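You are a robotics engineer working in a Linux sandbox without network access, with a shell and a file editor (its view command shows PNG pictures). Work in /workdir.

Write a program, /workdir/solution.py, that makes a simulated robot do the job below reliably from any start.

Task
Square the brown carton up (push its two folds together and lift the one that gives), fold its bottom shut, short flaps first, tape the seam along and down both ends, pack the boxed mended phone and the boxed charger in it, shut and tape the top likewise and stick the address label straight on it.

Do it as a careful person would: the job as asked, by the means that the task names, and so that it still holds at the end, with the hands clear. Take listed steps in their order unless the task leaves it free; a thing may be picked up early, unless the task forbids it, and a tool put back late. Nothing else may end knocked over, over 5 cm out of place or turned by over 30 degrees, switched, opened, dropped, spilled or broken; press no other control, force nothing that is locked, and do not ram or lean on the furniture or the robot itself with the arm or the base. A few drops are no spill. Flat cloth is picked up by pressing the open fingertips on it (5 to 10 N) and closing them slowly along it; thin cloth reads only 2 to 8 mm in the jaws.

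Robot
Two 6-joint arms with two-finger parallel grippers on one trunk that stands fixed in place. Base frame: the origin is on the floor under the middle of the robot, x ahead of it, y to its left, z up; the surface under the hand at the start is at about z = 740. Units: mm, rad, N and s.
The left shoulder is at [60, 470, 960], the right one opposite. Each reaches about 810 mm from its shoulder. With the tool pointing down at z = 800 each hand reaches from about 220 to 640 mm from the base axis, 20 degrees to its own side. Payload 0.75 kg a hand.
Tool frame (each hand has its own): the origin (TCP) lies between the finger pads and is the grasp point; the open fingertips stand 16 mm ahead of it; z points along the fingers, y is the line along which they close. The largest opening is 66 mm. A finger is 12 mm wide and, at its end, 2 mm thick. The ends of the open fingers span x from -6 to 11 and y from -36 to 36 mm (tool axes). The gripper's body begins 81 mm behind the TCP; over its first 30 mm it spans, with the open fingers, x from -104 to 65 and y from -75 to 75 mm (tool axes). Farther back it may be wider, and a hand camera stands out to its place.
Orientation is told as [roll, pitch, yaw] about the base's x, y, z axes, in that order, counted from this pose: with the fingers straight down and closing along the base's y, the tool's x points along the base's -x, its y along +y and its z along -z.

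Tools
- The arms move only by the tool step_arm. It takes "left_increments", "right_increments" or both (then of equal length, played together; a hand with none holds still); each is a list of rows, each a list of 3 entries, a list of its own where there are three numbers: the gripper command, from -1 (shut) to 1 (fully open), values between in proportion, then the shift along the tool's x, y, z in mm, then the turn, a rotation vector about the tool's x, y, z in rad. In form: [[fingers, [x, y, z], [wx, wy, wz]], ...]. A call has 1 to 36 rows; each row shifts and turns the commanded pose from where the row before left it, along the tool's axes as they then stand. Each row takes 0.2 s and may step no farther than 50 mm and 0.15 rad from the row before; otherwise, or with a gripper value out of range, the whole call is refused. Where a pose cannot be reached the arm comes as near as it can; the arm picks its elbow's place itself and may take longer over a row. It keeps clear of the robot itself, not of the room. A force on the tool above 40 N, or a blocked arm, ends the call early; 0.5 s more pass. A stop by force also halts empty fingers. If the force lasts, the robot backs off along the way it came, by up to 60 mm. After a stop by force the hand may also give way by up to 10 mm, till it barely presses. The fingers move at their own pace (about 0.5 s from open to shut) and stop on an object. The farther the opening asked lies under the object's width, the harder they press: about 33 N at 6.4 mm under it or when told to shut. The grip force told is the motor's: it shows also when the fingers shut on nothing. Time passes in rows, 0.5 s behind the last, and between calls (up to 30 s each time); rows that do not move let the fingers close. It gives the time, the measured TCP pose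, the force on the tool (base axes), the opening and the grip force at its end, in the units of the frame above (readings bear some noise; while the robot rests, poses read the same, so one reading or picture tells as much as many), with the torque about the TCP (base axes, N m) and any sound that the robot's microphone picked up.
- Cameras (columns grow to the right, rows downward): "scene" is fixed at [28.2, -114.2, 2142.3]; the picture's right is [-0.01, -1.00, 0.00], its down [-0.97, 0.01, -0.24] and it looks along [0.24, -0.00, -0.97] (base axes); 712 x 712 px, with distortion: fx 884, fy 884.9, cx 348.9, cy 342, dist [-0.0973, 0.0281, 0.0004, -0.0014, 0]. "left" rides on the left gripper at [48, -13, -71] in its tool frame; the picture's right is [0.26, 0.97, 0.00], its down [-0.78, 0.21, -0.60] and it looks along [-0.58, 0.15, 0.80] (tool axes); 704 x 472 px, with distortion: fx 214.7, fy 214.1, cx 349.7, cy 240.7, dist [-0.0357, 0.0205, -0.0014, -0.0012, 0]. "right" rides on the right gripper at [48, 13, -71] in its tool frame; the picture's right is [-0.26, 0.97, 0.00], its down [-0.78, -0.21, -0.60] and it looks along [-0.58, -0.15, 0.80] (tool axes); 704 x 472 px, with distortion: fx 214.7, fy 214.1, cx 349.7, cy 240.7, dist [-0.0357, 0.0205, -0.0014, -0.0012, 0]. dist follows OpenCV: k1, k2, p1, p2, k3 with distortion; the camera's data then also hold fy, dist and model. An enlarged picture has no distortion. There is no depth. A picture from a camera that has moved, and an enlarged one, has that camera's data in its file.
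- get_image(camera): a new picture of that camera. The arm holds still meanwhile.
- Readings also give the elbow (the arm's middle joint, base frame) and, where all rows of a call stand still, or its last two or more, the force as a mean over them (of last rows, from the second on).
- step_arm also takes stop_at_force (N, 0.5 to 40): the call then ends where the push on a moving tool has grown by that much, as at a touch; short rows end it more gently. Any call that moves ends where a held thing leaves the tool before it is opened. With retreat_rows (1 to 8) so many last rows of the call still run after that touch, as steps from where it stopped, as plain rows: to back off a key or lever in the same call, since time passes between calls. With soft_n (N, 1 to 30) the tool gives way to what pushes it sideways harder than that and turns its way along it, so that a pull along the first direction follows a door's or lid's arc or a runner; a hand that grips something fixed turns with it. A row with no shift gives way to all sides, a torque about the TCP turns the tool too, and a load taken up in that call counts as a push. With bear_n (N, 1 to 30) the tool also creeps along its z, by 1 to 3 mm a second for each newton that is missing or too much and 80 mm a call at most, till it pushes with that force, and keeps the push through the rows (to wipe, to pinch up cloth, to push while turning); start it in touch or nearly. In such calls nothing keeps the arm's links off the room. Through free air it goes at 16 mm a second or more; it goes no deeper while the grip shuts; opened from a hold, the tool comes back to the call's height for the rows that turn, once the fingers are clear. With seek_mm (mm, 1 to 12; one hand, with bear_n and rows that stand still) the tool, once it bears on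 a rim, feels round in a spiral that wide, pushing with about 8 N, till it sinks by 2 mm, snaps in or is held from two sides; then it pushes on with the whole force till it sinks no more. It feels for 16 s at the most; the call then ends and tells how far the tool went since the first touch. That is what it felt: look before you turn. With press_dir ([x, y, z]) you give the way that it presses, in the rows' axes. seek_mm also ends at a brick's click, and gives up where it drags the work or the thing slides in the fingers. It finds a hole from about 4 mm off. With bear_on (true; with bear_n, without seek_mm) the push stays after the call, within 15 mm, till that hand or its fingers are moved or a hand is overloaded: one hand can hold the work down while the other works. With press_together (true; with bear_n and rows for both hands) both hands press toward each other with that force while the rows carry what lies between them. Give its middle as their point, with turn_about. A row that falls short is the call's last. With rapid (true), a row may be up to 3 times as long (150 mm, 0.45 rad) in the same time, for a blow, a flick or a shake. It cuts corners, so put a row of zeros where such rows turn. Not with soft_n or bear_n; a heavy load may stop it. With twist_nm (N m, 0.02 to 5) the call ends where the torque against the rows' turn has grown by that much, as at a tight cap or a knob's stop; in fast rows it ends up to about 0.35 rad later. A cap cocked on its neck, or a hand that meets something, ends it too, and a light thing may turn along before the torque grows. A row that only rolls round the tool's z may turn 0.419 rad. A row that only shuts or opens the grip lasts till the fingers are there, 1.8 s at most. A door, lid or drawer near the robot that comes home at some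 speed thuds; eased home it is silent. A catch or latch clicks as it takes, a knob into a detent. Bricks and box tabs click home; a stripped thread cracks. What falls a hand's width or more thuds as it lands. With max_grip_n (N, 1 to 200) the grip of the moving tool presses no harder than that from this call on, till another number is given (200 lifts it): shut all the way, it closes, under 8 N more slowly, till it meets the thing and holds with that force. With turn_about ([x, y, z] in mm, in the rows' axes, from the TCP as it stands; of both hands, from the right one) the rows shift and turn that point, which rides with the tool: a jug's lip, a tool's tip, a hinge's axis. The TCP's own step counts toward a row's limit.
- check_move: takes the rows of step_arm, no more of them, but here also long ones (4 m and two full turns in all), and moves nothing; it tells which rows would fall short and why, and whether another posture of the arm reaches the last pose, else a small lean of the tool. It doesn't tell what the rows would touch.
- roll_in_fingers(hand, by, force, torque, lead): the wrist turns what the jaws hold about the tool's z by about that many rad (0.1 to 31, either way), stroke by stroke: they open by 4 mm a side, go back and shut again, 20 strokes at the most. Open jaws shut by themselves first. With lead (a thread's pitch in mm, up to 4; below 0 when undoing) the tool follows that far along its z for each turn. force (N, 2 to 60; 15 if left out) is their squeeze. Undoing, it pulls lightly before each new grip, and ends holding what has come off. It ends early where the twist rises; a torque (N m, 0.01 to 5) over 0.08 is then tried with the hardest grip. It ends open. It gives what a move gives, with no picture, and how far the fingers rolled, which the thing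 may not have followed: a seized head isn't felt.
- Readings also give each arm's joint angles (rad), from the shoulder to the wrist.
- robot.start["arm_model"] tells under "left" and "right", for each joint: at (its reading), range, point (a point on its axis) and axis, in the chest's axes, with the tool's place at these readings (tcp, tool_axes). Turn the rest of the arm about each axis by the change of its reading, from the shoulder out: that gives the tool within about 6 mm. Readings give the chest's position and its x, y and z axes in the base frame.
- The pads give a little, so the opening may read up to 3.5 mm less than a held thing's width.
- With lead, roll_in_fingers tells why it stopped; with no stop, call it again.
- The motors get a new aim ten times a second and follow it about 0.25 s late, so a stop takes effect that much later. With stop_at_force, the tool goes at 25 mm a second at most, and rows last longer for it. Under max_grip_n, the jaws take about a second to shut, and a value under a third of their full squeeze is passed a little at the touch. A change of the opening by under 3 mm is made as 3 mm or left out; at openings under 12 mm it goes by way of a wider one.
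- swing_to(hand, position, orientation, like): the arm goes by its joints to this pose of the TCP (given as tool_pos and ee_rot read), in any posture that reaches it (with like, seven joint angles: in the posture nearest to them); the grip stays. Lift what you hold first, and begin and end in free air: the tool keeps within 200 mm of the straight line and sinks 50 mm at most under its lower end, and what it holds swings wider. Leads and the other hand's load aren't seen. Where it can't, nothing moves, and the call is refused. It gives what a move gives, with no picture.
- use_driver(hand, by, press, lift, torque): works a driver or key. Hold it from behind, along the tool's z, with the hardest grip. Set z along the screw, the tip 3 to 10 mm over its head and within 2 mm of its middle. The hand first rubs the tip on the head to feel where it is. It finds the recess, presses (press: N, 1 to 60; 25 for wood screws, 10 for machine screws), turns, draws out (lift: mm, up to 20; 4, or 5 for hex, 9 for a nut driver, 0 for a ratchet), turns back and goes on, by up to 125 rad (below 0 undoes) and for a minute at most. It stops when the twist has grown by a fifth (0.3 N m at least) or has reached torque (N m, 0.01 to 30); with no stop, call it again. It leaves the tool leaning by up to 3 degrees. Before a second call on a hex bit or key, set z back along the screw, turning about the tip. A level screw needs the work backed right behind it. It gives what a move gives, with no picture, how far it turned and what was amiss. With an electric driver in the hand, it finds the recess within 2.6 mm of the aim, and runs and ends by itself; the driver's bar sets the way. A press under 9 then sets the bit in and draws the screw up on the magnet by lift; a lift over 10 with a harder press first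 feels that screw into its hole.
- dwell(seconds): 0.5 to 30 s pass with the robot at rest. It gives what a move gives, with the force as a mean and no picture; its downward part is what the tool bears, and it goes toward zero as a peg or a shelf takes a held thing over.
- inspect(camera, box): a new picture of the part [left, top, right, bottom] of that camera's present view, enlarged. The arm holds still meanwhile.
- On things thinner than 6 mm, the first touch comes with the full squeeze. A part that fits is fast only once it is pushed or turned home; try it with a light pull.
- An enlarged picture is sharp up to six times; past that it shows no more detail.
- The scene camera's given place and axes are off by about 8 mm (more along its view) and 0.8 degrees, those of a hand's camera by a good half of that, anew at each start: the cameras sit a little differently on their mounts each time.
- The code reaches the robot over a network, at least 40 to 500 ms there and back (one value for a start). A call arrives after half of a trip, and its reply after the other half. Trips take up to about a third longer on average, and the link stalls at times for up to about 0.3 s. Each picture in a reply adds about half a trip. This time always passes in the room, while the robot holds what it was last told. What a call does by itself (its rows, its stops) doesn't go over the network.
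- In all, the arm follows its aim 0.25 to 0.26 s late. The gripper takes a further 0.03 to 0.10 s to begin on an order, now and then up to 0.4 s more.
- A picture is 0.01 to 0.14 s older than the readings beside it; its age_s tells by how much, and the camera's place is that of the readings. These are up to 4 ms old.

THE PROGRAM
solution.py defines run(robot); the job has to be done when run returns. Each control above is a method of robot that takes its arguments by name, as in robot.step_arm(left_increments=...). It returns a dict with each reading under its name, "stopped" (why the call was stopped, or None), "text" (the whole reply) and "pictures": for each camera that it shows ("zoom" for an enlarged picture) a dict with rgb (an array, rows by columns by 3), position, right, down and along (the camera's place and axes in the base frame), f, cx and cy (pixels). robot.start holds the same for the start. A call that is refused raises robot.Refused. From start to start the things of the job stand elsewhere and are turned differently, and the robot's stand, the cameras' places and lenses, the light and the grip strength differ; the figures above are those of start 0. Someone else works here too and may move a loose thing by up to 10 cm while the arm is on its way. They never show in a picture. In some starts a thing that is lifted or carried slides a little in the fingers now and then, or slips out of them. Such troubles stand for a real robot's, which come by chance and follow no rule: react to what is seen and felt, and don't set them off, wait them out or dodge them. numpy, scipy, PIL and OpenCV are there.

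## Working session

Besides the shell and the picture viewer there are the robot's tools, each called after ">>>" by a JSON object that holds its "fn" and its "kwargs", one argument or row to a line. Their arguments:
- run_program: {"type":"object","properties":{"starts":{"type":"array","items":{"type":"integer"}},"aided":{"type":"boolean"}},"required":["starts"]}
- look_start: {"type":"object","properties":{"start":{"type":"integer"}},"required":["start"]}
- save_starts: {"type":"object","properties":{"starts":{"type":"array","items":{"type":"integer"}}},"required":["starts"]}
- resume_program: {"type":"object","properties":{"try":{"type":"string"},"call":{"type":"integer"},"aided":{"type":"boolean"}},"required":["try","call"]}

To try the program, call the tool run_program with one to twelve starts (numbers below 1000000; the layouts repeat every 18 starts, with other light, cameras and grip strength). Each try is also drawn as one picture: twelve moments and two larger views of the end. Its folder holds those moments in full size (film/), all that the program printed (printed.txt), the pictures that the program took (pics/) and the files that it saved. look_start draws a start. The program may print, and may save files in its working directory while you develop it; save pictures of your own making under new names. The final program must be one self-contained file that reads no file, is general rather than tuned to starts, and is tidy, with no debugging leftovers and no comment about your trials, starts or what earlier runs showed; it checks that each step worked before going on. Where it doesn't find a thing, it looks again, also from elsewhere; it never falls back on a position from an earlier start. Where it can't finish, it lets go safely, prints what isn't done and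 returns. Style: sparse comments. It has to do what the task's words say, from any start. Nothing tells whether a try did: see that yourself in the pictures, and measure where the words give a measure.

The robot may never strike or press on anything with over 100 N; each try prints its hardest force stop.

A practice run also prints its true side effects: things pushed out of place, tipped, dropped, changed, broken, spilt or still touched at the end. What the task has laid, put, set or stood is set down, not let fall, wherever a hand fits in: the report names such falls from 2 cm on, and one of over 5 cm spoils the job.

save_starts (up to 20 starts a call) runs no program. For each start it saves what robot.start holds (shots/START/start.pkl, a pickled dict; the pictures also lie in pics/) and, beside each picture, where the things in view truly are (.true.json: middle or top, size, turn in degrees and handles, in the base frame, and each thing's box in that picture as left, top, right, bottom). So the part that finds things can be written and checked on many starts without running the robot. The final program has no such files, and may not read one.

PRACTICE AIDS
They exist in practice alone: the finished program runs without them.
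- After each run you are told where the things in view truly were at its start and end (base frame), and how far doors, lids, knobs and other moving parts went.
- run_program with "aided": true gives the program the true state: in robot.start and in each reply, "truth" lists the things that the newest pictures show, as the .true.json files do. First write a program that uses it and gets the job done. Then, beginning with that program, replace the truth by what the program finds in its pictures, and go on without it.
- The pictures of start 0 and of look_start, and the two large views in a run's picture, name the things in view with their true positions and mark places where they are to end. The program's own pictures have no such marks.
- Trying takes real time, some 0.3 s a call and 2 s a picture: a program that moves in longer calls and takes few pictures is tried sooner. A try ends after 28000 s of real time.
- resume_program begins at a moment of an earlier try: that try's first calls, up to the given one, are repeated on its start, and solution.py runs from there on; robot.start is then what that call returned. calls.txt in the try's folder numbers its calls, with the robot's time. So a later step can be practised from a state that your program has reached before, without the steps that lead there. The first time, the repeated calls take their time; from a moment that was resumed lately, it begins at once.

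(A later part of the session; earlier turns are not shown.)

```bash
cd /workdir && for f in s1 s3 s4 s5 s7 s8 e12 h known; do echo "#### $f"; cat dev/$f.py; done
```

```text
#### s1
def setup(g):
    g.setcal(KNOWN[17]);g.pic()
    for h in SH: g.sync(h)
def shove(g,name,goal):
    for attempt in range(3):
        t=g.seen[name];c=V(*t['centre']);d=rot(Z,t['yaw'])@X;n=np.cross(Z,d)
        if np.linalg.norm(c[:2]-goal)<20: return
        R=min((aim(-Z,n),aim(-Z,-n)),key=lambda R:abs(g.arm['left'].ik(c,R,V(0,0,1,0,1,0))[5]))
        c[2]+=t['size'][2]/2-8
        g.go('left',(c+Z*100,R,1));g.sync('left');g.pic('left')
        if np.linalg.norm(V(*g.seen[name]['centre'])[:2]-c[:2])>4: continue
        g.go('left',(c,),step=15);g.fingers('left',-1,max_grip_n=30)
        g.go('left',(c+Z*60,),(V(*goal,c[2]+60),aim(-Z,Y)),(V(*goal,c[2]+1),),step=20);g.fingers('left',1,max_grip_n=200);g.go('left',(g.arm['left'].des[0]+Z*100,));g.sync('left');g.pic()
def clear(g):
    shove(g,'boxed mended phone',(275,215));shove(g,'boxed charger',(400,220))
    drag(g,(365,-120),-90)
def square(g):
    g.pic();c,u,v=frame(g);A=c-u*110
    def to(f,*ps,step=8):
        P=[f(*p) for p in ps];g.both([p[0] for p in P],[p[1] for p in P],step=step)
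    def notch(th,pre,tl,tr):
        k=A+u*(220+150*np.cos(np.radians(th)))+Z*(150*np.sin(np.radians(th))+5);RR=aim(lean(-u,tr),-u)
        return at(A+u*(pre*.4-2),aim(lean(u,tl),-u),-1),at(k-u*(pre*.6-2)+RR[:,1]*33,RR,1)
    l,r=notch(2,-20,28,12)
    g.both([(l[0]+Z*100,*l[1:]),(l[0]+Z*20,*l[1:])],[(r[0]+Z*60,*r[1:]),(r[0]+Z*20,*r[1:])])
    to(notch,(2,-20,28,12),(2,-4,28,12),step=6);to(notch,(2,14,28,12),(2,28,28,12),step=4)
    to(notch,(7,28,28,12),(14,28,28,14),(22,24,28,16),(30,20,28,18),(40,14,28,20),(50,10,28,22),(60,7,30,25),(70,6,32,25),(80,5,35,25));g.say('80','left','right')
    to(notch,(70,3,35,25),(60,2,35,25),(50,0,35,25));g.say('50','left','right')
    to(notch,(40,-1,35,25),(30,-4,35,25));g.say('30','left','right')
    a=g.arm['right'];g.go('right',(a.des[0]+u*40+Z*15,));g.say('free','left','right')
    th0=g.truth['left wall']['now'];c,u,v=frame(g);A=c-u*110
    def top(th): t=np.radians(th);return A+u*(220+150*np.cos(t))+Z*(7.2+150*np.sin(t))
    def straddle(th,pre,lift=4):
        t=np.radians(th);RR=aim(lean(-u,30),-u);z=7.2+150*np.sin(t)+lift-33
        cu,cz=220+150*np.cos(t)+3.6*np.sin(t),3.6+150*np.sin(t)-3.6*np.cos(t)
        tu=max(cu-(cz-z)*np.tan(np.radians(30)),220+3.6/np.sin(t)+(z-3.6)/np.tan(t))
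        return at(A+u*(pre*.4-2),aim(lean(u,38),-u),-1),at(A+u*(tu-pre*.6)+Z*z+RR[:,1]*33,RR,1)
    to(straddle,(th0,-30,15),(th0,-20),(th0,2))
    to(straddle,*[(t,4) for t in np.linspace(th0,86,8)[1:]]);g.say('86','left','right')
    lead=g.tip('right')+a.R[:,1]*33;c,u,v=frame(g);A=c-u*110;th=g.truth['left wall']['now'];k=(top(th)-lead)@u
    def P(th,press,tr=4):
        RR=aim(lean(-u,tr),-u);return at(top(th)-u*k-Z*press-RR[:,1]*33,RR,1)
    g.go('right',P(th,4,30),P(th,4,15),P(th,4),step=4,turn=.06);g.say('top','left','right')
    l=g.arm['left'];g.go('left',(l.des[0]-u*20+Z*5,),(l.des[0]-u*120+Z*150,));g.say('left off','right')
    for m in (118,126,134):
        g.go('right',*[P(t,4) for t in np.linspace(th,m,10)],step=8);g.say(f'to{m}','right')
        g.go('right',*[P(t,1) for t in np.linspace(m,95,6)],P(92,-15),step=8);g.say('  off','right')
        c,u,v=frame(g);A=c-u*110;th=g.truth['left wall']['now']
        g.go('right',P(th,-15),P(th,4),step=6) if m<134 else 0
    g.go('right',(a.des[0]+Z*60,))
def flaps(g):
    g.pic();c,u,v=frame(g);th=np.radians(g.truth['left wall']['now']);H=c+u*150*np.cos(th)+Z*(3.6+150*np.sin(th))-v*50.5
    g.fingers('right',-1)
    def P(a,r=45):
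        t=np.radians(a);R=aim(lean(v,min(a,45)*.8),-u);return at(H+(-v*np.cos(t)-Z*np.sin(t))*r+(Z*np.cos(t)-v*np.sin(t))*5,R,-1)
    for m in (30,60,90,110):
        g.go('right',(P(0)[0]+Z*30,P(0)[1]),*[P(a) for a in range(0,m+1,10)],step=10);g.say(f'flap{m}','right')
        g.go('right',*[P(a) for a in range(m,-11,-10)],step=10);g.say('   off','right')
STEPS=[setup,clear,square,flaps]
#### s3
def dwell(g,s): g.read(g.robot.dwell(seconds=s))
def square(g):
    g.pic();c,u,v=frame(g);A=c-u*110;a=g.arm['right']
    def to(f,*ps,step=8,**kw):
        P=[f(*p) for p in ps];g.both([p[0] for p in P],[p[1] for p in P],step=step,**kw)
    def arc(th): t=np.radians(th);return A+u*(220+150*np.cos(t))+Z*150*np.sin(t)
    def notch(th,pre,tl,tr):
        RR=aim(lean(-u,tr),-u)
        return at(A+u*(pre*.4-2),aim(lean(u,tl),-u),-1),at(arc(th)+Z*5-u*(pre*.6-2)+RR[:,1]*33,RR,1)
    l,r=notch(2,-20,28,12)
    g.both([(l[0]+Z*100,*l[1:]),(l[0]+Z*20,*l[1:])],[(r[0]+Z*60,*r[1:]),(r[0]+Z*20,*r[1:])])
    to(notch,(2,-20,28,12),(2,-4,28,12),step=6);to(notch,(2,14,28,12),(2,28,28,12),step=4)
    to(notch,(7,28,28,12),(14,28,28,14),(22,24,28,16),(30,20,28,16),(40,14,28,16),(50,10,30,16),(60,7,33,14),(70,6,38,12),(80,5,42,10),(88,5,45,8));g.say('88','left','right')
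    def P(th,press,tr=-12):
        RR=aim(lean(-u,tr),-u);return at(arc(th)-u*67+Z*(7.2-press)-RR[:,1]*33,RR,1)
    g.go('right',P(88,3,0),P(88,7,-5),P(88,8),step=4,turn=.04);g.say('top','left','right')
    l=g.arm['left'];g.go('left',(l.des[0]-u*20+Z*5,),(l.des[0]-u*120+Z*150,));g.say('left off','right');th=88
    g.go('right',*[P(t,8) for t in np.linspace(th,131,10)],step=8);g.say(f'to131','right')
    dwell(g,25);g.pic();g.say('held','right')
    g.go('right',*[P(t,3) for t in np.linspace(131,100,6)],step=8);g.say('  100','right')
    g.go('right',P(92,0),P(88,-15),step=5);g.say('  off','right')
    g.go('right',(a.des[0]+Z*60,))
    for s in (2,10): dwell(g,s);g.pic();g.say('rest')
def chuck(M,u,d,e,gap,tau=35):
    out=[]
    for s in (-1,1):
        z=-s*u*np.cos(np.radians(tau))-e*np.sin(np.radians(tau));R=aim(z,d)
        if R[:,0]@e>0: R=aim(z,-d)
        out.append(at(M+s*u*(113.6+gap+6*np.sin(np.radians(tau))),R,1))
    return out
def pair(g,P,**kw): return g.both([p[0] for p in P],[p[1] for p in P],**kw)
def stand(g):
    g.pic();c,u,v=frame(g);th=np.radians(g.truth['left wall']['now']);M=c+u*75*np.cos(th)+Z*78.6
    d=unit(v+Z);e=unit(Z-v);k=Z*15
    l,r=chuck(M+k,u,d,e,35)
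    for h,p in (('left',l),('right',r)):
        q=g.arm[h].ik(p[0]+Z*100,p[1],V(0,0,1,0,1,0));print(h,q.round(2).tolist())
        g.swing(h,p[0]+Z*100,p[1],like=q)
    pair(g,[chuck(M+k,u,d,e,35)]);g.say('pre','left','right')
    pair(g,[chuck(M+k,u,d,e,15),chuck(M+k,u,d,e,-5)],step=5);g.say('held','left','right')
    def P(a,h,gap=-5):
        Q=rot(u,-a);return chuck(V(M[0],M[1],740+h)+Q@k,u,Q@d,Q@e,gap)
    pair(g,[P(0,100),P(15,135),P(30,155),P(45,165)],step=15);g.pic();g.say('45','left','right')
    pair(g,[P(60,165),P(75,160),P(90,140)],step=15);g.pic();g.say('90','left','right')
    pair(g,[P(90,126)],step=5);g.say('down','left','right')
    pair(g,[P(90,126,10),P(90,126,40)],step=8);g.pic();g.say('free','left','right')
    pair(g,[P(90,300,100)]);g.pic();g.say('up','left','right');g.zoom(M,200)
    for k,t in g.truth.items(): print(k,t)
STEPS=[square,stand]
#### s4
def chuck(M,u,d,e,gap,tau=10,grip=.3):
    out=[]
    for s in (-1,1):
        z=-s*u*np.cos(np.radians(tau))-e*np.sin(np.radians(tau));R=aim(z,d)
        if R[:,0]@e>0: R=aim(z,-d)
        out.append(at(M+s*u*(113.6+gap+6*np.sin(np.radians(tau))),R,grip))
    return out
def stand(g):
    g.pic();c,u,v=frame(g);th=np.radians(g.truth['left wall']['now']);M=c+u*75*np.cos(th)+Z*78.6
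    d=unit(v+Z);e=unit(Z-v);k=Z*25-v*15
    def P(a,h,gap=-6):
        Q=rot(u,-a);return chuck(V(M[0],M[1],740+h)+Q@k,u,Q@d,Q@e,gap)
    for i,h in enumerate(SH): g.enter(h,[P(*w)[i] for w in ((0,180,35),(0,78),(45,165),(90,126),(90,250,80))])
    pair(g,[chuck(M+k,u,d,e,35),chuck(M+k,u,d,e,10)],step=20);g.say('pre','left','right')
    pair(g,[chuck(M+k,u,d,e,-6)],step=5);g.say('held','left','right')
    pair(g,[P(0,100),P(15,135),P(30,155),P(45,165)],step=15);g.pic();g.say('45','left','right')
    pair(g,[P(60,165),P(75,160),P(90,140)],step=15);g.pic();g.say('90','left','right')
    pair(g,[P(90,126)],step=5);g.say('down','left','right')
    pair(g,[P(90,126,10),P(90,126,40)],step=8);g.pic();g.say('free','left','right')
    pair(g,[P(90,250,80)]);g.pic();g.say('up','left','right');g.zoom(M,200)
    for k,t in g.truth.items():
        if 'wall' in k or 'carton' in k: print(k,t['centre'],t.get('axis'))
def stood(g):
    g.pic();t=g.truth;n=[k for k in t if k.endswith('wall')][0]
    c=V(*t['brown carton']['centre']);th=np.radians(t['left wall']['now']);p=V(*t['left wall']['centre']);yaw=t['brown carton']['yaw']
    u=rot(Z,yaw)@X;v=np.cross(Z,u);return c+v*76.8*np.sin(th)+u*75*np.cos(th),u,v
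def shorts(g):
    M,u,v=stood(g);print(M,u)
    def P(a,r=55,off=0):
        out=[];t=np.radians(a)
        for s in (-1,1):
            o=u*s;H=M+o*110+Z*50.5;R=aim(lean(-o,20),v)
            if R[:,0]@o>0: R=aim(lean(-o,20),-v)
            out.append(at(H+(Z*np.cos(t)-o*np.sin(t))*r+(o*np.cos(t)+Z*np.sin(t))*(3.6+off+6*max(0,np.cos(t))),R,-1))
        return out
    if M[2]<840: raise Failed('not up')
    for i,h in enumerate(SH): g.enter(h,[P(0,130,25)[i],P(90)[i]])
    pair(g,[P(0,55,25)])
    for m in (45,90,120,150):
        pair(g,[P(a) for a in range(0,m+1,10)],step=12);g.say(f'to{m}','left','right')
        pair(g,[P(a) for a in range(m,-1,-15)]+[P(0,55,10)],step=20);g.pic();g.say('   off')
STEPS=[stand,shorts]
#### s5
def cs(deg): return np.cos(np.radians(deg)),np.sin(np.radians(deg))
def hand(z,y,mount):
    R=aim(z,y);return R if R[:,0]@mount<0 else aim(z,-y)
def enter2(g,ways):
    for i,h in enumerate(SH): g.enter(h,[w[i] for w in ways])
def shorts(g):
    M,u,v=stood(g)
    def P(a,r=42,off=0):
        out=[];c,s=cs(a)
        for o in (-u,u):
            R=rot(np.cross(v,Z),-10*0)@hand(lean(-o,np.interp(a,[0,90,120,150],[32,18,12,2]))+v*.18,u,v)
            out.append(at(M+o*110+Z*47+v*20+(Z*c-o*s)*r+(o*c+Z*s)*(4+off),R,-1))
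        return out
    enter2(g,[P(0,130,25),P(90),P(140)])
    pair(g,[P(0,42,25)])
    a0=0
    for m,wait in ((136,0),(136,30),(136,60)):
        pair(g,[P(a) for a in np.linspace(a0,m,12)],step=12);g.say(f'to{m}','left','right')
        for i in range(wait//30): dwell(g,30)
        pair(g,[P(a) for a in np.linspace(m,50,6)],step=20);g.pic();g.say('   off');a0=50
    pair(g,[P(30,120,40)]);g.pic();g.say('up')
def turn(g):
    M,u,v=stood(g);M2=V(385,-30,M[2]);yaw=90-np.degrees(np.arctan2(v[1],v[0]))
    joints(g,{'left':PARK['left']})
    def P(t,h=0,grip=-1):
        w=rot(Z,yaw*t)@v;return (M+(M2-M)*t-w*76.8+Z*(100+h),hand(-Z,w,-np.cross(Z,w)),grip)
    g.enter('right',[P(0,80),P(0),P(.5),P(1)]);g.go('right',P(0,80,0),P(0,0,0));g.fingers('right',-1,max_grip_n=15)
    g.go('right',*[P(t,1) for t in np.linspace(0,1,6)],step=12,turn=.08);g.say('turned','right')
    g.fingers('right',0,max_grip_n=200);g.go('right',P(1,80,0));g.pic();g.say('off')
def longs(g):
    M,u,v=stood(g)
    def P(a,r=48,off=0):
        out=[];c,s=cs(a)
        for o in (v,-v): out.append(at(M+o*75+Z*50.5+(Z*c-o*s)*r+(o*c+Z*s)*(4+off),hand(lean(-o,42),v,u),-1))
        return out
    enter2(g,[P(0,130,35),P(0),P(90)]);pair(g,[P(0,48,20)])
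    for a,b in ((0,20),(20,40),(40,70),(70,97)):
        pair(g,[P(a) for a in np.linspace(a,b,4)],step=8);g.say(f'long{b}','left','right')
    dwell(g,20);pair(g,[P(a) for a in (80,60,40,20)]+[P(10,120,40)],step=15);g.pic();g.say('off');g.zoom(M+Z*50,170)
STEPS=[shorts,turn,longs]
#### s7
def rim(g):
    M,u,v=stood(g);M=M+Z*50.5;world(g,(M,u,M[2]+76));return M,u,v
def up(w,d): return (w[0]+d,*w[1:])
def shorts(g):
    M,u,v=rim(g)
    def P(a,r=40,off=0):
        out=[];c,s=cs(a)
        for o in (-u,u):
            R=hand(lean(-o,np.interp(a,[0,90,120,150,170],[32,18,12,2,0]))+v*.18,u,v)
            out.append(at(M+o*110-Z*3.6+v*20+(Z*c-o*s)*r+(o*c+Z*s)*(4+off),R,-1))
        return out
    for h in SH: g.fingers(h,-1)
    enter2(g,[P(0,60,35),P(90),P(170)])
    pair(g,[P(0,40,15)])
    for a,b in ((0,100),(100,140),(140,160),(160,175)):
        pair(g,[P(a) for a in np.linspace(a,b,2+(b-a)//12)],step=12);g.say(f'to{b}','left','right')
    dwell(g,25);g.pic();g.say('held')
    pair(g,[P(a) for a in np.linspace(175,70,8)]+[P(30,120,20)],step=20);g.pic();g.say('off')
def turn(g):
    M,u,v=rim(g);M2=V(370,-100,M[2]);yaw=65-np.degrees(np.arctan2(v[1],v[0]))
    travel(g,'left',PARK['left'])
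    def P(t,h=0,grip=-1):
        w=rot(Z,yaw*t)@v;return (M+(M2-M)*t-w*76.8+Z*(50+h),hand(-Z,w,-np.cross(Z,w)),grip)
    g.enter('right',[P(0,60),P(0),P(.5),P(1)]);g.go('right',P(0,60,0),P(0,0,0));g.fingers('right',-1,max_grip_n=15)
    g.go('right',*[P(t,1) for t in np.linspace(0,1,6)],step=12,turn=.08);g.say('turned','right')
    g.fingers('right',0,max_grip_n=200);g.go('right',P(1,60,0));g.pic();g.say('off')
def longs(g):
    M,u,v=rim(g)
    def P(a,r=46,off=0):
        c,s=cs(a);return [at(M+o*75+(Z*c-o*s)*r+(o*c+Z*s)*(5+off),hand(lean(-o,42),v,u),-1) for o in (v,-v)]
    enter2(g,[P(0,55,40),P(0),P(90)]);pair(g,[P(0,46,15)])
    for a,b in ((0,30),(30,70),(70,100)):
        pair(g,[P(a) for a in np.linspace(a,b,4)],step=8);g.say(f'long{b}','left','right')
    dwell(g,20);pair(g,[P(a) for a in (80,60,40)]+[P(30,90,40)],step=15);g.pic();g.say('off');g.zoom(M,170)
def tape(g): pass
STEPS=[shorts,turn,longs,tape]
#### s8
ROLLER=V(295,-33.5,0);HOLD=V(112,0,0)
GT=np.c_[-X,Y,-Z]
def gun_hand(roller,Q,*grip): return (roller+Q@(HOLD-ROLLER),Q@GT.T,*grip)
def gun_load():
    P=[(s,0,0,16) for s in(10,35,60,85)]+[(190+33*np.cos(a),27+33*np.sin(a),0,36) for a in np.arange(6)*1.047]+[(255,-10,0,34),(293,-30,-12,20),(293,-30,12,20)]
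    P=np.array(P,float);P[:,:3]=(P[:,:3]-HOLD)@GT.T;return P
def gsay(g,tag):
    t=g.truth.get('red tape gun');a=g.arm['right'];o=''
    if t and 'handles' in t:
        c=GT.T@a.R.T@(V(*t['centre'])-a.p)+HOLD;h=GT.T@a.R.T@(V(*t['handles'][0])-a.p)+HOLD;o=f"c{c.round()} h{h.round()}"
    b=g.truth.get('brown carton');T=g.truth
    o=f"{tag} {g.clock} e{(a.p-a.des[0]).round()} er{np.degrees(rv(a.R@a.des[1].T))} F{a.f.round()} T{a.t.round(2).tolist()} g{a.gap} {o} {b and (b['centre'],b['yaw'])}"+' '.join(''.join(w[0] for w in k.split())+'='+str(v['now']) for k,v in sorted(T.items()) if k in('left wall','front bottom flap','back bottom flap'))
    print(' '.join(o.replace('.0,',',').replace('.0]',']').replace('. ',' ').replace('.]',']').split()))
def lift_way(g):
    t=g.seen['red tape gun'];Q0=rot(Z,t['yaw']);roller=V(*t['centre'])+Q0@(ROLLER-V(153.5,17,0))
    def P(roll,pitch,yaw=0,h=0,d=0):
        Q=Q0@rot(Z,yaw)@rot(Y,pitch)@rot(X,roll);low=29*abs(Q[2,2])+12*np.hypot(*Q[2,:2])
        return gun_hand(V(*roller[:2],740+low+h)+d,Q)
    return [P(0,0),P(0,6),P(15,14),P(30,20,-4),P(45,24,-8),P(55,26,-12),P(62,28,-16),P(65,30,-20,35,V(-20,10,0)),P(80,50,-25,100,V(-70,60,0)),P(90,75,-25,170,V(-110,130,0))]
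def take_gun(g):
    M,u,v=rim(g);W=lift_way(g);g.gunway=W;g.fingers('right',1)
    g.enter('right',[up(W[0],Z*90)]+W);g.go('right',up(W[0],Z*25),W[0],step=15);gsay(g,'at');g.fingers('right',-1);gsay(g,'shut')
    g.go('right',*W[1:4],step=12);gsay(g,'30');g.go('right',*W[4:7],step=12);gsay(g,'75');g.go('right',*W[7:],step=15);g.pic();gsay(g,'up');g.pic('right')
    g.arm['right'].load=gun_load();del g.seen['red tape gun']
def press_pose(M,u,v,h,k=-72):
    w=rot(Z,-20)@u;return at(M+u*k+Z*(5+h),hand(lean(w,22+max(h,0)*.15),np.cross(Z,w),-u),1)
def tape_pose(M,u,v,x,z,lam):
    s=lean(u,lam);return gun_hand(M+u*x+Z*z,np.c_[s,np.cross(-v,s),-v])
def press(g):
    g.arm['right'].weight=4.3
    M,u,v=rim(g);g.seen.pop('red tape gun',0);world(g,(M,u,M[2]+50));g.fingers('left',1)
    g.enter('left',[press_pose(M,u,v,75),press_pose(M,u,v,0)]);g.go('left',press_pose(M,u,v,30),press_pose(M,u,v,-20),step=8);g.say('pressed','left')
    g.seen.pop('red tape gun',0);world(g,(M,u,M[2]+5));g.enter('right',[tape_pose(M,u,v,145,-25,5),tape_pose(M,u,v,120,20,0),tape_pose(M,u,v,-120,20,10),tape_pose(M,u,v,-126,-50,55)]);g.pic();gsay(g,'ready')
def tape(g):
    M,u,v=rim(g);T=lambda *a:tape_pose(M,u,v,*a)
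    for x in (140,121): g.go('right',T(x,-55,0),step=10);gsay(g,f'x{x}')
    for z in (-25,0): g.go('right',T(121,z,0),step=10);gsay(g,f'z{z}')
    g.go('right',T(120,10,0),T(116,16,0),step=6);gsay(g,'corner')
    g.go('right',T(108,16,0),T(98,12,0),step=6);gsay(g,'over');g.zoom(M+u*60,130)
    for x in (60,20): g.go('right',T(x,10,0),step=10);gsay(g,f'x{x}')
    g.pic('right');g.pic('left');g.zoom(M+u*60,130)
def more(g): pass
STEPS=[take_gun,press,tape,more]
#### e12
def tsay(g,tag):
    a=g.arm['right'];T=g.truth;b=T.get('brown carton');t=T.get('red tape gun');o=''
    if t and 'handles' in t:
        d=GT.T@a.R.T@(V(*t['centre'])-V(*t['handles'][0]));o=f"in{np.degrees(np.arctan2(d[1],d[0]))-10.3:.0f},{np.degrees(np.arctan2(d[2],d[0])):.0f}"
    print(tag,'e',(a.p-a.des[0]).round().astype(int).tolist(),'Ty',round(a.t[1],2),'g',a.gap,o,b and (b['centre'][:2],b['yaw']),T.get('left wall',{}).get('now'),g.last.get('heard',''))
def side_pose(M,u,v,h,k=-20): return at(M+u*k+v*57+Z*(3.6+h),hand(lean(-v,45),v,-u),-1)
def tape(g):
    M,u,v=rim(g);T=lambda *a:tape_pose(M,u,v,*a)
    g.go('right',T(135,-62,5),step=10);z=-62
    for x in (120,115,110,105,100):
        g.go('right',T(x,z,5),step=4);z+=9;g.go('right',T(x,z,5),step=3);tsay(g,f'x{x}')
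    g.go('right',T(110,-5,5),T(116,5,5),step=3);tsay(g,'edge');g.go('right',T(114,12,5),T(104,12,5),step=3);tsay(g,'corner')
    g.go('right',T(96,6,5),T(20,6,5),step=6);tsay(g,'x20')
    g.go('left',press_pose(M,u,v,20),up(press_pose(M,u,v,40),v*50),side_pose(M,u,v,40),side_pose(M,u,v,5),step=15);g.go('left',side_pose(M,u,v,-12),step=5);g.pic();tsay(g,'moved')
def near(g):
    M,u,v=rim(g);T=lambda *a:tape_pose(M,u,v,*a)
    g.go('right',T(-50,7,15),T(-100,9,25),step=8,turn=.05);tsay(g,'x-100')
    g.go('right',T(-112,10,35),T(-119,6,50),T(-121,-4,65),step=4,turn=.05);tsay(g,'corner')
    g.go('right',T(-118,-15,68),T(-118,-60,68),step=4);tsay(g,'leg');g.zoom(M-u*80,130)
def cut(g):
    M,u,v=rim(g);T=lambda *a:tape_pose(M,u,v,*a)
    for lam in (55,45,35,25,15):
        g.go('right',T(-120-max(0,45-lam)*.4,-60,lam),turn=.05);tsay(g,f'lam{lam}')
    g.go('right',T(-170,-50,40),T(-200,0,40),step=10);tsay(g,'away');g.zoom(M-u*80,170);g.pic('right')
STEPS=[turn,longs,take_gun,press,tape,near,cut,more]
#### h
class Counted:
    def __init__(s,robot,n): s.r=robot;s.n=n;s.start=robot.start;s.Refused=robot.Refused
    def __getattr__(s,k):
        f=getattr(s.r,k)
        def call(**kw):
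            s.n+=1;return f(**kw)
        return call
def run(robot):
    import base64
    todo=list(STEPS)
    if RESUME:
        name,n,st=pickle.loads(base64.b64decode(RESUME));g=Rig.__new__(Rig);g.__dict__.update(st)
        g.arm={h:Arm(h) for h in SH}
        for h in SH: g.arm[h].__dict__.update(st['arm'][h])
        g.robot=Counted(robot,n);todo=todo[[f.__name__ for f in todo].index(name):] if name!='end' else AFTER
        g.pic()
    else: g=Rig(Counted(robot,0))
    def mark(name):
        st={k:v for k,v in g.__dict__.items() if k not in('robot','last','scene')};st['arm']={h:a.__dict__ for h,a in g.arm.items()}
        pickle.dump((name,g.robot.n,st),open(f'mark_{name}.pkl','wb'))
    try:
        for f in todo: mark(f.__name__);f(g)
    except Failed as e: print('FAILED',e)
    mark('end')
#### known
KNOWN={
10:np.array([0.00869, -0.00995, 0.00824, -0.04107, -0.04091, 0.04419, 4.75912, -1.1439, -2.33097, -0.00723, -0.00615, -0.00221, -4.50362, 2.5909, 3.36517, 0.01065, -0.00509, -0.00379, -0.0467, -0.00261, 0.00712, 2.15708, -1.03749, -1.30697, -0.00026, -0.00412, -0.0017, -4.31698, 3.35385, -2.91298, -0.71759, 3.22099, -12.86229, -0.00491, -0.00178, 0.00871]),
15:np.array([-0.01191, 0.00287, -0.00103, 0.01271, -0.01799, -0.01928, 3.62758, -0.80503, -13.26663, -0.0036, -0.00734, -0.00661, -0.36262, 3.58476, -0.07997, -0.02486, -0.00106, 0.00559, 0.04995, 0.01203, -0.00118, 0.11084, 0.96317, -6.63443, -0.0033, 0.00284, 0.00176, 0.6862, 2.87365, -0.10709, 0.5057, 10.16635, 5.32093, 0.00917, -0.00774, -0.00432]),
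17:np.array([-0.00032, -0.00306, 0.00055, -0.01295, -0.01138, -0.02304, 0.48394, 1.38563, -8.25745, -0.00421, -0.0058, -0.0062, -2.05721, 2.35972, 0.13055, 0.00564, 0.0042, -0.0012, -0.02922, -0.01375, -0.00101, -2.88253, -0.18394, 6.87898, 0.00106, -0.00472, -0.00346, -5.49802, 3.09492, 0.34005, 2.32092, 1.58146, -13.38594, -0.00052, 0.00619, -0.01414]),
}
```

```bash
cd /workdir && for f in plan cal fake lay e5; do echo "#### $f"; cat dev/$f.py; done; python3 dev/lay.py
```

```text
#### plan
def balls(gap):
    fingers=[(0,s*(gap/2+y),z,r) for s in(-1,1) for y,z,r in((1,10,7),(5,-5,12),(9,-25,19),(13,-50,27))]
    return np.array(fingers+[(0,y,-88,24) for y in(-58,-30,0,30,58)]+[(42,0,-84,30),(-87,0,-116,38),(-45,0,-120,32)]+[(0,0,z,42) for z in(-125,-160,-200)],float)
def body(a,q):
    p,R,P,A=fk(a.h,q+a.y[:6],True);B=balls(33*(a.grip+1) if a.load is None else 50)
    if a.load is not None: B=np.vstack([B,a.load])
    t=np.linspace(0,.86,7)[:,None]
    return np.vstack([B[:,:3]@R.T+p,P[2]+(P[3]-P[2])*t,P[1]+(P[2]-P[1])*t[3:]])+a.y[12:],np.r_[B[:,3],np.full(7,38),np.full(4,45)]
def room(g,h):
    a=g.arm[h];C2,r2=body(*[(b,b.qd) for b in g.arm.values() if b is not a][0]);c,R,half=(np.array(k) for k in zip(*g.boxes.values()))
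    def clear(q):
        C,r=body(a,q);d=np.abs(np.einsum('bni,bij->bnj',C-c[:,None],R))-half[:,None]
        things=(np.linalg.norm(np.maximum(d,0),axis=2)+np.minimum(d.max(2),0)-r).min(1)
        return np.r_[things,(np.linalg.norm(C[:,None]-C2,axis=2)-r[:,None]-r2).min()]
    return clear
def route(g,h,goal,margin=30):
    a=g.arm[h];clear=room(g,h);start=a.qd;ends=[(q,np.minimum(clear(q)-3,margin)) for q in(start,goal)];W=V(550,500,400,150,220,110)
    def free(p,q):
        n=int(np.linalg.norm((q-p)*W)/14)+2
        for t in np.random.permutation(np.linspace(0,1,n)):
            x=p+(q-p)*t;need=np.minimum(margin,np.min([m+.15*np.linalg.norm((x-e)*W) for e,m in ends],0))
            if (clear(x)<need).any(): return False
        return True
    if free(start,goal): return [goal]
    rng=np.random.default_rng(0);best=None
    def lifted(q):
        p,R=a.fk(q);return a.ik(p+rng.normal(0,50,3)+Z*rng.uniform(0,130)-R[:,2]*rng.uniform(0,90),R,q)
    def valid(q): return (q>LO+.05).all() and (q<HI-.05).all() and q[2]>.36 and abs(q[4])>.3
    trees=[[(start,[])],[(goal,[goal])]];found=[]
    for i in range(1500):
        k=i%2;base,way=trees[k][rng.integers(len(trees[k]))]
        q=lifted(base) if rng.random()<.5 else base+((goal,start)[k]-base)*rng.random()+rng.normal(0,130,6)/W
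        if not valid(q) or not free(base,q): continue
        way=way+[q] if k==0 else [q]+way;trees[k].append((q,way))
        other,rest=min(trees[1-k],key=lambda n:np.linalg.norm((n[0]-q)*W))
        if free(q,other):
            found.append(way+rest if k==0 else rest+way)
            if len(found)>2: break
        if found and i>200: break
    if not found: raise Failed(f'no free way for the {h} arm')
    way=min(found,key=lambda w:np.linalg.norm(np.diff([start]+w,axis=0)*W,axis=1).sum());out=[];q=start
    while way:
        k=next(k for k in range(len(way)-1,-1,-1) if k==0 or free(q,way[k]));q=way[k];out.append(q);way=way[k+1:]
    return out
def swing_q(g,h,q): g.swing(h,*g.arm[h].fk(q),like=q)
def travel(g,h,goal):
    a=g.arm[h]
    for q in route(g,h,goal):
        p=a.qd
        if p[4]*q[4]<0:
            t0,t1=np.clip(sorted((V(-.25,.25)-p[4])/(q[4]-p[4])),0,1)
            if t0>0: joints(g,{h:p+(q-p)*t0})
            swing_q(g,h,p+(q-p)*t1)
        joints(g,{h:q})
    swing_q(g,h,goal)
def enter(g,h,way):
    a=g.arm[h];q=a.posture(way);m=a.margin(way,q)
    if m<.1: print('margin',h,round(m,2),q.round(2).tolist())
    if m<0: raise Failed(f'the {h} arm cannot reach')
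    travel(g,h,q)
Rig.enter=enter;Arm.load=None
def world(g,carton=None):
    T=g.seen;B={'platform':(V(-200,0,783),np.eye(3),V(377,700,50)),'table':(V(500,0,640),np.eye(3),V(900,1500,100))}
    for k in ('label feeder','red tape gun','boxed mended phone','boxed charger'):
        if k in T: B[k.split()[-1]]=(V(*T[k]['centre']),rot(Z,T[k]['yaw']),V(*T[k]['size'])/2)
    if 'leaflet' in T: t=T['leaflet'];B['leaflet']=(V(*t['centre']),rot(Z,t['yaw'])@rot(X,-36),V(210,4,164))
    if carton:
        M,u,top=carton;B['carton']=(V(M[0],M[1],740),np.c_[u,np.cross(Z,u),Z],V(116,81,top-740))
    g.boxes=B
#### cal
from scipy.optimize import least_squares
class Cam:
    def __init__(s,P):
        s.rgb=P['rgb'];s.c=V(*P['position'])
        u,_,vt=np.linalg.svd(np.c_[P['right'],P['down'],P['along']]);s.R=u@vt
        s.K=np.array([[P['f'],0,P['cx']],[0,P.get('fy',P['f']),P['cy']],[0,0,1.]]);s.dist=V(*P.get('dist',[0]*5))
    def project(s,pts):
        d=(np.asarray(pts,float)-s.c)@s.R;z=np.maximum(d[...,2],1e-3)
        x,y=np.clip(d[...,0]/z,-3,3),np.clip(d[...,1]/z,-3,3);k1,k2,p1,p2,k3=s.dist;r=x*x+y*y;k=1+r*(k1+r*(k2+r*k3))
        return np.stack([s.K[0,0]*(x*k+2*p1*x*y+p2*(r+2*x*x))+s.K[0,2],s.K[1,1]*(y*k+p1*(r+2*y*y)+2*p2*x*y)+s.K[1,2]],-1)
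    def sheet(s,o,a,b,size):
        i,j=np.meshgrid(np.arange(size[0]),np.arange(size[1]))
        uv=(s.project(o+i[...,None]*a+j[...,None]*b)+PIX).astype(np.float32);H,W=s.rgb.shape[:2]
        ok=(uv[...,0]>0)&(uv[...,1]>0)&(uv[...,0]<W-1)&(uv[...,1]<H-1)
        return cv2.remap(s.rgb,uv[...,0],uv[...,1],cv2.INTER_CUBIC,borderMode=cv2.BORDER_REPLICATE),ok
PIX=-0.5
AT={'left':0,'right':15,'scene':30}
SHEETS=[(V(780,650,785),V(0,-1.1,0),V(-1.1,0,0),(1300,600)),(V(790,150,1060),V(0,-1.1,0),V(-.45,0,-1),(720,340))]
def features(cam):
    sift=cv2.SIFT_create(1200,contrastThreshold=.02);out=[]
    for o,a,b,size in SHEETS:
        im,ok=cam.sheet(o,a,b,size);im=cv2.cvtColor(im,cv2.COLOR_RGB2GRAY)
        ok=cv2.erode(ok.astype(np.uint8),np.ones((9,9)))
        kp={(round(k.pt[0]),round(k.pt[1])):k for k in sift.detect(im,ok) if k.size<14}
        kp=[cv2.KeyPoint(*k.pt,k.size,0,k.response,k.octave) for k in kp.values()]
        if len(kp)<5: out.append(None);continue
        kp,des=sift.compute(im,kp);xy=np.array([k.pt for k in kp])-.25
        d=(o+xy[:,:1]*a+xy[:,1:]*b-cam.c)@cam.R;des=np.sqrt(des/des.sum(1,keepdims=True))
        out.append((d/np.linalg.norm(d,axis=1,keepdims=True),des))
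    return out
def meet(c1,d1,c2,d2):
    n=np.cross(d1,d2);nn=np.maximum((n*n).sum(-1),1e-9);b=c2-c1
    t1=(np.cross(b,d2)*n).sum(-1)/nn;t2=(np.cross(b,d1)*n).sum(-1)/nn
    return (b*n).sum(-1)/np.sqrt(nn),t1,t2,np.sqrt(nn)
def calibrate(views):
    cams=[v[0] for v in views];F=[features(c) for c in cams];M=[]
    for i in range(len(views)):
        for j in range(i):
            if views[i][1]==views[j][1]=='scene': continue
            for A,B in zip(F[i],F[j]):
                if A is None or B is None: continue
                S=A[1]@B[1].T;b=S.argmax(1);top=np.sqrt(np.maximum(2-2*np.sort(S,1)[:,-2:],0));a=np.arange(len(b))
                ok=(top[:,1]<.8*top[:,0])&(S.argmax(0)[b]==a)&(top[:,1]<.5)
                gap,t1,t2,sn=meet(cams[i].c,A[0]@cams[i].R.T,cams[j].c,B[0][b]@cams[j].R.T)
                z=cams[i].c[2]+t1*(A[0]@cams[i].R.T)[:,2]
                ok&=(abs(gap)<70)&(t1>90)&(t2>90)&(z>600)&(z<1150)&(sn>.15)
                k=np.flatnonzero(ok)
                if len(k)>=4: M+=[(i,j,*A[0][m],*B[0][b[m]]) for m in k[np.argsort(top[k,1])][:60]]
    M=np.array(M);I,J=M[:,0].astype(int),M[:,1].astype(int);f=V(*[min(c.K[0,0],2000) for c in cams])
    def poses(x):
        out=[]
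        for cam,h,q in views:
            y=x[AT[h]:]
            out.append(corrected(cam,h,q,y))
        return np.array([o[0] for o in out]),np.array([o[1] for o in out])
    def gaps(x):
        C,R=poses(x)
        gap,t1,t2,_=meet(C[I],np.einsum('nij,nj->ni',R[I],M[:,2:5]),C[J],np.einsum('nij,nj->ni',R[J],M[:,5:8]))
        return gap,np.sqrt((t1/f[I])**2+(t2/f[J])**2+1)
    prior=np.r_[np.tile([.02,.01,.01,.05,.03,.03]+[3,3,7]+[.006]*3+[4,4,1.5],2),[8]*3,[.012]*3];x=np.zeros(36)
    for scale in (12,6,3,1.5,1,.6,.4,.4,.4):
        gap,sig=gaps(x);w=1/(1+(gap/sig/scale)**2)/sig/max(scale,1)
        Jm=np.array([(gaps(x+np.eye(36)[k]*prior*.01)[0]-gap)*w/.01 for k in range(36)]).T
        H=Jm.T@Jm+np.eye(36)
        x=x-prior*np.linalg.solve(H,Jm.T@(gap*w)+x/prior)
    gap,sig=gaps(x);good=abs(gap/sig)<1
    return x,dict(n=len(M),good=good.sum(),rms=np.median(abs(gap/sig)),per=[int((good&((I==i)|(J==i))).sum()) for i in range(len(views))],cov=np.linalg.inv(H)*np.outer(prior,prior))
def corrected(cam,h,q,y):
    if h=='scene': return cam.c+y[:3],cam.R@Rot.from_rotvec(y[3:6]).as_matrix()
    p0,Ra=fk(h,q);p,R=fk(h,q+y[:6])
    return p+y[12:15]+R@(Ra.T@(cam.c-p0)+y[6:9]),R@Ra.T@cam.R@Rot.from_rotvec(y[9:12]).as_matrix()
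#### fake
# offline kinematic stand-in: python3 dev/fake.py [STEP...] runs the built solution.py from its embedded mark
import sys,base64
src=open('/workdir/solution.py').read();exec(src)
def cloud(gap):
    P=[]
    def box(x,y,z,d=14):
        G=np.stack(np.meshgrid(*[np.linspace(a,b,max(2,int((b-a)/d)+1)) for a,b in (x,y,z)],indexing='ij'),-1);m=np.ones(G.shape[:3],bool);m[1:-1,1:-1,1:-1]=0;P.append(G[m])
    for z in np.arange(16,-76,-9):
        w=np.interp(z,[-50,16],[26,6]);o=np.interp(z,[-75,-38,16],[26,24,2])
        P.append(np.array([[x,s*(gap/2+y),z] for s in(-1,1) for x in(-w,w) for y in(0,o)]))
    box((-18,18),(-76,76),(-101,-78));box((18,65),(-22,22),(-95,-72));box((-113,-60),(-25,25),(-138,-95));box((-60,35),(-33,33),(-140,-101));box((-35,35),(-35,35),(-235,-140),24)
    return np.vstack(P)
def arm_cloud(h,q,gap):
    p,R,P,A=fk(h,q,True);C=cloud(gap)@R.T+p;e,w=P[2],P[3];d=unit(w-e);a=unit(np.cross(d,Z+.01));b=np.cross(d,a)
    F=[e+(w-e)*t+35*(a*np.cos(k)+b*np.sin(k)) for t in np.linspace(0,1,10) for k in np.arange(6)*1.047]
    return np.vstack([C,F])
def box_dist(P,c,R,half):
    d=np.abs((P-c)@R)-half;return (np.linalg.norm(np.maximum(d,0),axis=1)+np.minimum(d.max(1),0)).min()
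class Fake:
    Refused=RuntimeError
    def __init__(s,g,truth,boxes):
        s.q={h:a.qd.copy() for h,a in g.arm.items()};s.cmd={h:a.cmd for h,a in g.arm.items()};s.gap={h:66. for h in SH};s.t=0;s.truth=truth;s.boxes=boxes;s.low={};s.n=0;s.g=g
    def note(s,k,d):
        if d<s.low.get(k,(1e9,))[0]: s.low[k]=(d,s.n)
    def check(s):
        from scipy.spatial import cKDTree
        C={h:arm_cloud(h,s.q[h],s.gap[h]) for h in SH};s.note('arms',cKDTree(C['left']).query(C['right'])[0].min())
        for h in SH:
            q=s.q[h];s.note(h[0]+' joints',np.degrees(min((q-LO).min(),(HI-q).min(),q[2]-.36)));s.note(h[0]+' q4',np.degrees(abs(q[4])));s.note(h[0]+' table',C[h][:,2].min()-740)
            for k,b in s.boxes.items(): s.note(h[0]+' '+k,box_dist(C[h],*b))
    def reply(s):
        s.n+=1;r={'clock':round(s.t,1),'stopped':None,'text':'','pictures':{'scene':{},'left':{},'right':{},'zoom':{}},'truth':s.truth}
        for h in SH:
            p,R=fk(h,s.q[h]);j=np.zeros(7);j[JI]=s.q[h]*SG[h]
            r.update({h+'_tool_pos':p,h+'_ee_rot':toE(R),h+'_joint angles':j,h+'_contact_force':[0,0,0],h+'_ft_torque':[0,0,0],h+'_finger_gap':s.gap[h],h+'_gripper_force':0})
        return r
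    def step_arm(s,**kw):
        rows={h:kw[h+'_increments'] for h in SH if h+'_increments' in kw}
        for i in range(len(next(iter(rows.values())))):
            for h,r in rows.items():
                p,R=s.cmd[h];s.cmd[h]=(p+R@V(*r[i][1]),R@Rot.from_rotvec(r[i][2]).as_matrix());s.q[h]=ik(h,*s.cmd[h],s.q[h]);s.gap[h]=33*(r[i][0]+1)
            s.t+=.2;s.check()
        s.t+=.8;return s.reply()
    def inspect(s,**k): return s.reply()
    def swing_to(s,hand,position,orientation,like):
        q=V(*like)[JI]*SG[hand];q0=s.q[hand];zs=[]
        for t in np.linspace(0,1,12): s.q[hand]=q0+(q-q0)*t;s.check();zs.append(fk(hand,s.q[hand])[0][2])
        s.note('swing dip',50-(min(zs[0],zs[-1])-min(zs)));s.cmd[hand]=fk(hand,q);s.t+=3;return s.reply()
    def get_image(s,camera): return s.reply()
    def dwell(s,seconds): s.t+=seconds;return s.reply()
    def report(s,tag):
        print('==',tag,f'{s.t:.0f}s',' '.join(f'[{k} {d:.0f}@{n}]' for k,(d,n) in s.low.items() if d<(15 if 'joints' in k or 'q4' in k else 30)));s.low={};s.n=0;s.t=0
def obstacles(T):
    B={'platform':(V(-200,0,783),np.eye(3),V(377,700,50))}
    for k in ('label feeder','red tape gun','boxed mended phone','boxed charger'):
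        if k in T: B[k.split()[-1]]=(V(*T[k]['centre']),rot(Z,T[k]['yaw']),V(*T[k]['size'])/2)
    if 'leaflet' in T:
        t=T['leaflet'];B['leaflet']=(V(*t['centre']),rot(Z,t['yaw'])@rot(X,-36),V(210,4,164))
    return B
if __name__=='__main__':
    name,n,st=pickle.loads(base64.b64decode(RESUME));g=Rig.__new__(Rig);g.__dict__.update(st);g.arm={h:Arm(h) for h in SH}
    for h in SH: g.arm[h].__dict__.update(st['arm'][h])
    T=dict(g.seen);B=obstacles(T);g.robot=Fake(g,[dict(t,name=k) for k,t in T.items()],B);Rig.say=lambda *a:0;Rig.zoom=lambda *a,**k:0
    for a in sys.argv[1:] or [name]:
        if '=' in a or '(' in a: exec(a);continue
        import time;t0=time.time()
        try: globals()[a](g)
        except Failed as e: print('FAILED',e)
        g.robot.report(a+f' cpu{time.time()-t0:.0f}')
#### lay
import json,glob,numpy as np,cv2,pickle
def truth(s):
    T={}
    for f in sorted(glob.glob(f'shots/{s}/pics/*.true.json')):
        t=json.load(open(f))
        for x in (t if isinstance(t,list) else t.get('things',t)): T[x['name']]=x
    return T
if __name__=='__main__':
    W=[]
    for s in range(18):
        T=truth(s);im=np.full((300,480,3),255,np.uint8)
        def px(p): return np.int32(np.c_[(600-p[:,1])/3,(950-p[:,0])/3])
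        o=f'{s:2d}'
        for n,t in T.items():
            if 'size' not in t or 'centre' not in t: continue
            a=np.radians(t['yaw']);u=np.array([np.cos(a),np.sin(a)]);v=np.array([-u[1],u[0]]);c=np.array(t['centre'][:2]);sx,sy=t['size'][:2]
            if n=='brown carton': c=c+u*75;sx,sy=370,250
            P=np.array([c+u*i*sx/2+v*j*sy/2 for i,j in ((1,1),(1,-1),(-1,-1),(-1,1))])
            col={'brown carton':(0,80,160),'boxed mended phone':(255,0,0),'boxed charger':(0,200,220),'red tape gun':(0,0,255),'label feeder':(0,0,0),'address label':(0,160,0),'leaflet':(200,0,200)}.get(n)
            cv2.polylines(im,[px(P)],True,col or (160,160,160),1,cv2.LINE_AA)
            if col and n!='address label': o+=f" {n.split()[-1][:4]} {t['centre'][0]:.0f},{t['centre'][1]:.0f},{t['yaw']:.0f}"
        for y in (470,-470): cv2.circle(im,tuple(px(np.array([[60,y]]))[0].tolist()),190,(200,200,200),1)
        cv2.line(im,(0,260),(480,260),(120,120,120));cv2.line(im,(200,0),(200,300),(220,220,220))
        cv2.putText(im,str(s),(5,20),0,.6,(0,0,0));cv2.rectangle(im,(0,0),(479,299),(0,0,0));W.append(im);print(o)
    cv2.imwrite('pics/lay.png',np.vstack([np.hstack(W[i:i+3]) for i in range(0,18,3)]))
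#### e5
def run(robot):
    g=Rig(robot);log=[];T=dict(g.truth)
    joints(g,PARK);g.say('park','left','right')
    sc=[g.pic()];T.update(g.truth)
    sc+=[g.zoom(V(480,80,780),330),g.zoom(V(520,-340,780),330)];T.update(g.truth)
    for i in range(8):
        joints(g,{h:VIEWS[h][i] for h in SH})
        for h in SH:
            P=g.pic(h);a=g.arm[h];log.append(dict(h=h,P=P,q=a.q.copy(),p=a.p.copy(),R=a.R.copy()))
        print(i,[(g.arm[h].q-VIEWS[h][i]).round(3).tolist() for h in SH]) if i==7 else 0
    joints(g,PARK)
    pickle.dump((sc,log,T),open('log.pkl','wb'))
 0 cart 395,-110,-108 phon 271,123,-80 char 446,204,-162 feed 608,138,-88 gun 394,-471,10
 1 cart 366,-156,-73 phon 498,192,-75 char 375,31,-5 feed 635,112,-112 gun 444,-521,10
 2 cart 418,47,-93 phon 243,255,-87 char 432,240,-80 feed 559,265,-84
 3 cart 480,-30,-90 phon 381,276,-71 char 496,266,115 feed 641,205,-90
 4 cart 503,-60,-83 phon 348,245,93 char 381,102,89 feed 512,171,-81 gun 444,-471,10
 5 cart 355,-84,-102 phon 306,251,176 char 292,110,-80 feed 537,120,-79 gun 394,-471,10
 6 cart 404,-190,-90 phon 298,17,150 char 384,160,1 feed 541,55,-90 gun 394,-571,10 leaf 769,-285,-90
 7 cart 362,-165,-84 phon 337,72,77 char 447,110,86 gun 444,-521,10 feed 574,77,-94 leaf 771,-209,-85
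 8 cart 353,-244,-78 phon 374,82,-164 char 289,-34,-26 gun 394,-571,10 feed 562,40,-95 leaf 746,-313,-98
 9 cart 378,-125,-92 phon 313,136,102 char 458,108,-138 gun 444,-471,10 leaf 745,-247,-92 feed 632,121,-68
10 cart 277,-137,-93 phon 286,149,159 char 272,44,-8 feed 510,111,-108 leaf 619,-195,-89
11 phon 310,161,-51 char 431,193,106 feed 541,105,-90
12 cart 431,-226,-98 phon 349,75,-94 char 478,-39,4 feed 628,25,-121 gun 444,-571,10
13 cart 360,-23,-78 phon 230,230,-100 char 354,252,47 feed 510,264,-112 gun 344,-371,10
14 cart 313,-58,-101 phon 271,124,18 char 282,233,-43 feed 508,153,-122 leaf 662,-229,-94
15 cart 512,-139,-91 phon 450,66,14 char 419,203,89 feed 613,76,-85 gun 494,-521,10
16 cart 434,-3,-96 phon 260,162,-105 char 272,303,-68 feed 451,211,-78 leaf 699,-163,-92
17 cart 435,-138,-92 phon 252,91,-98 char 347,77,167 feed 546,122,-62 gun 394,-521,10 leaf 716,-282,-97
```

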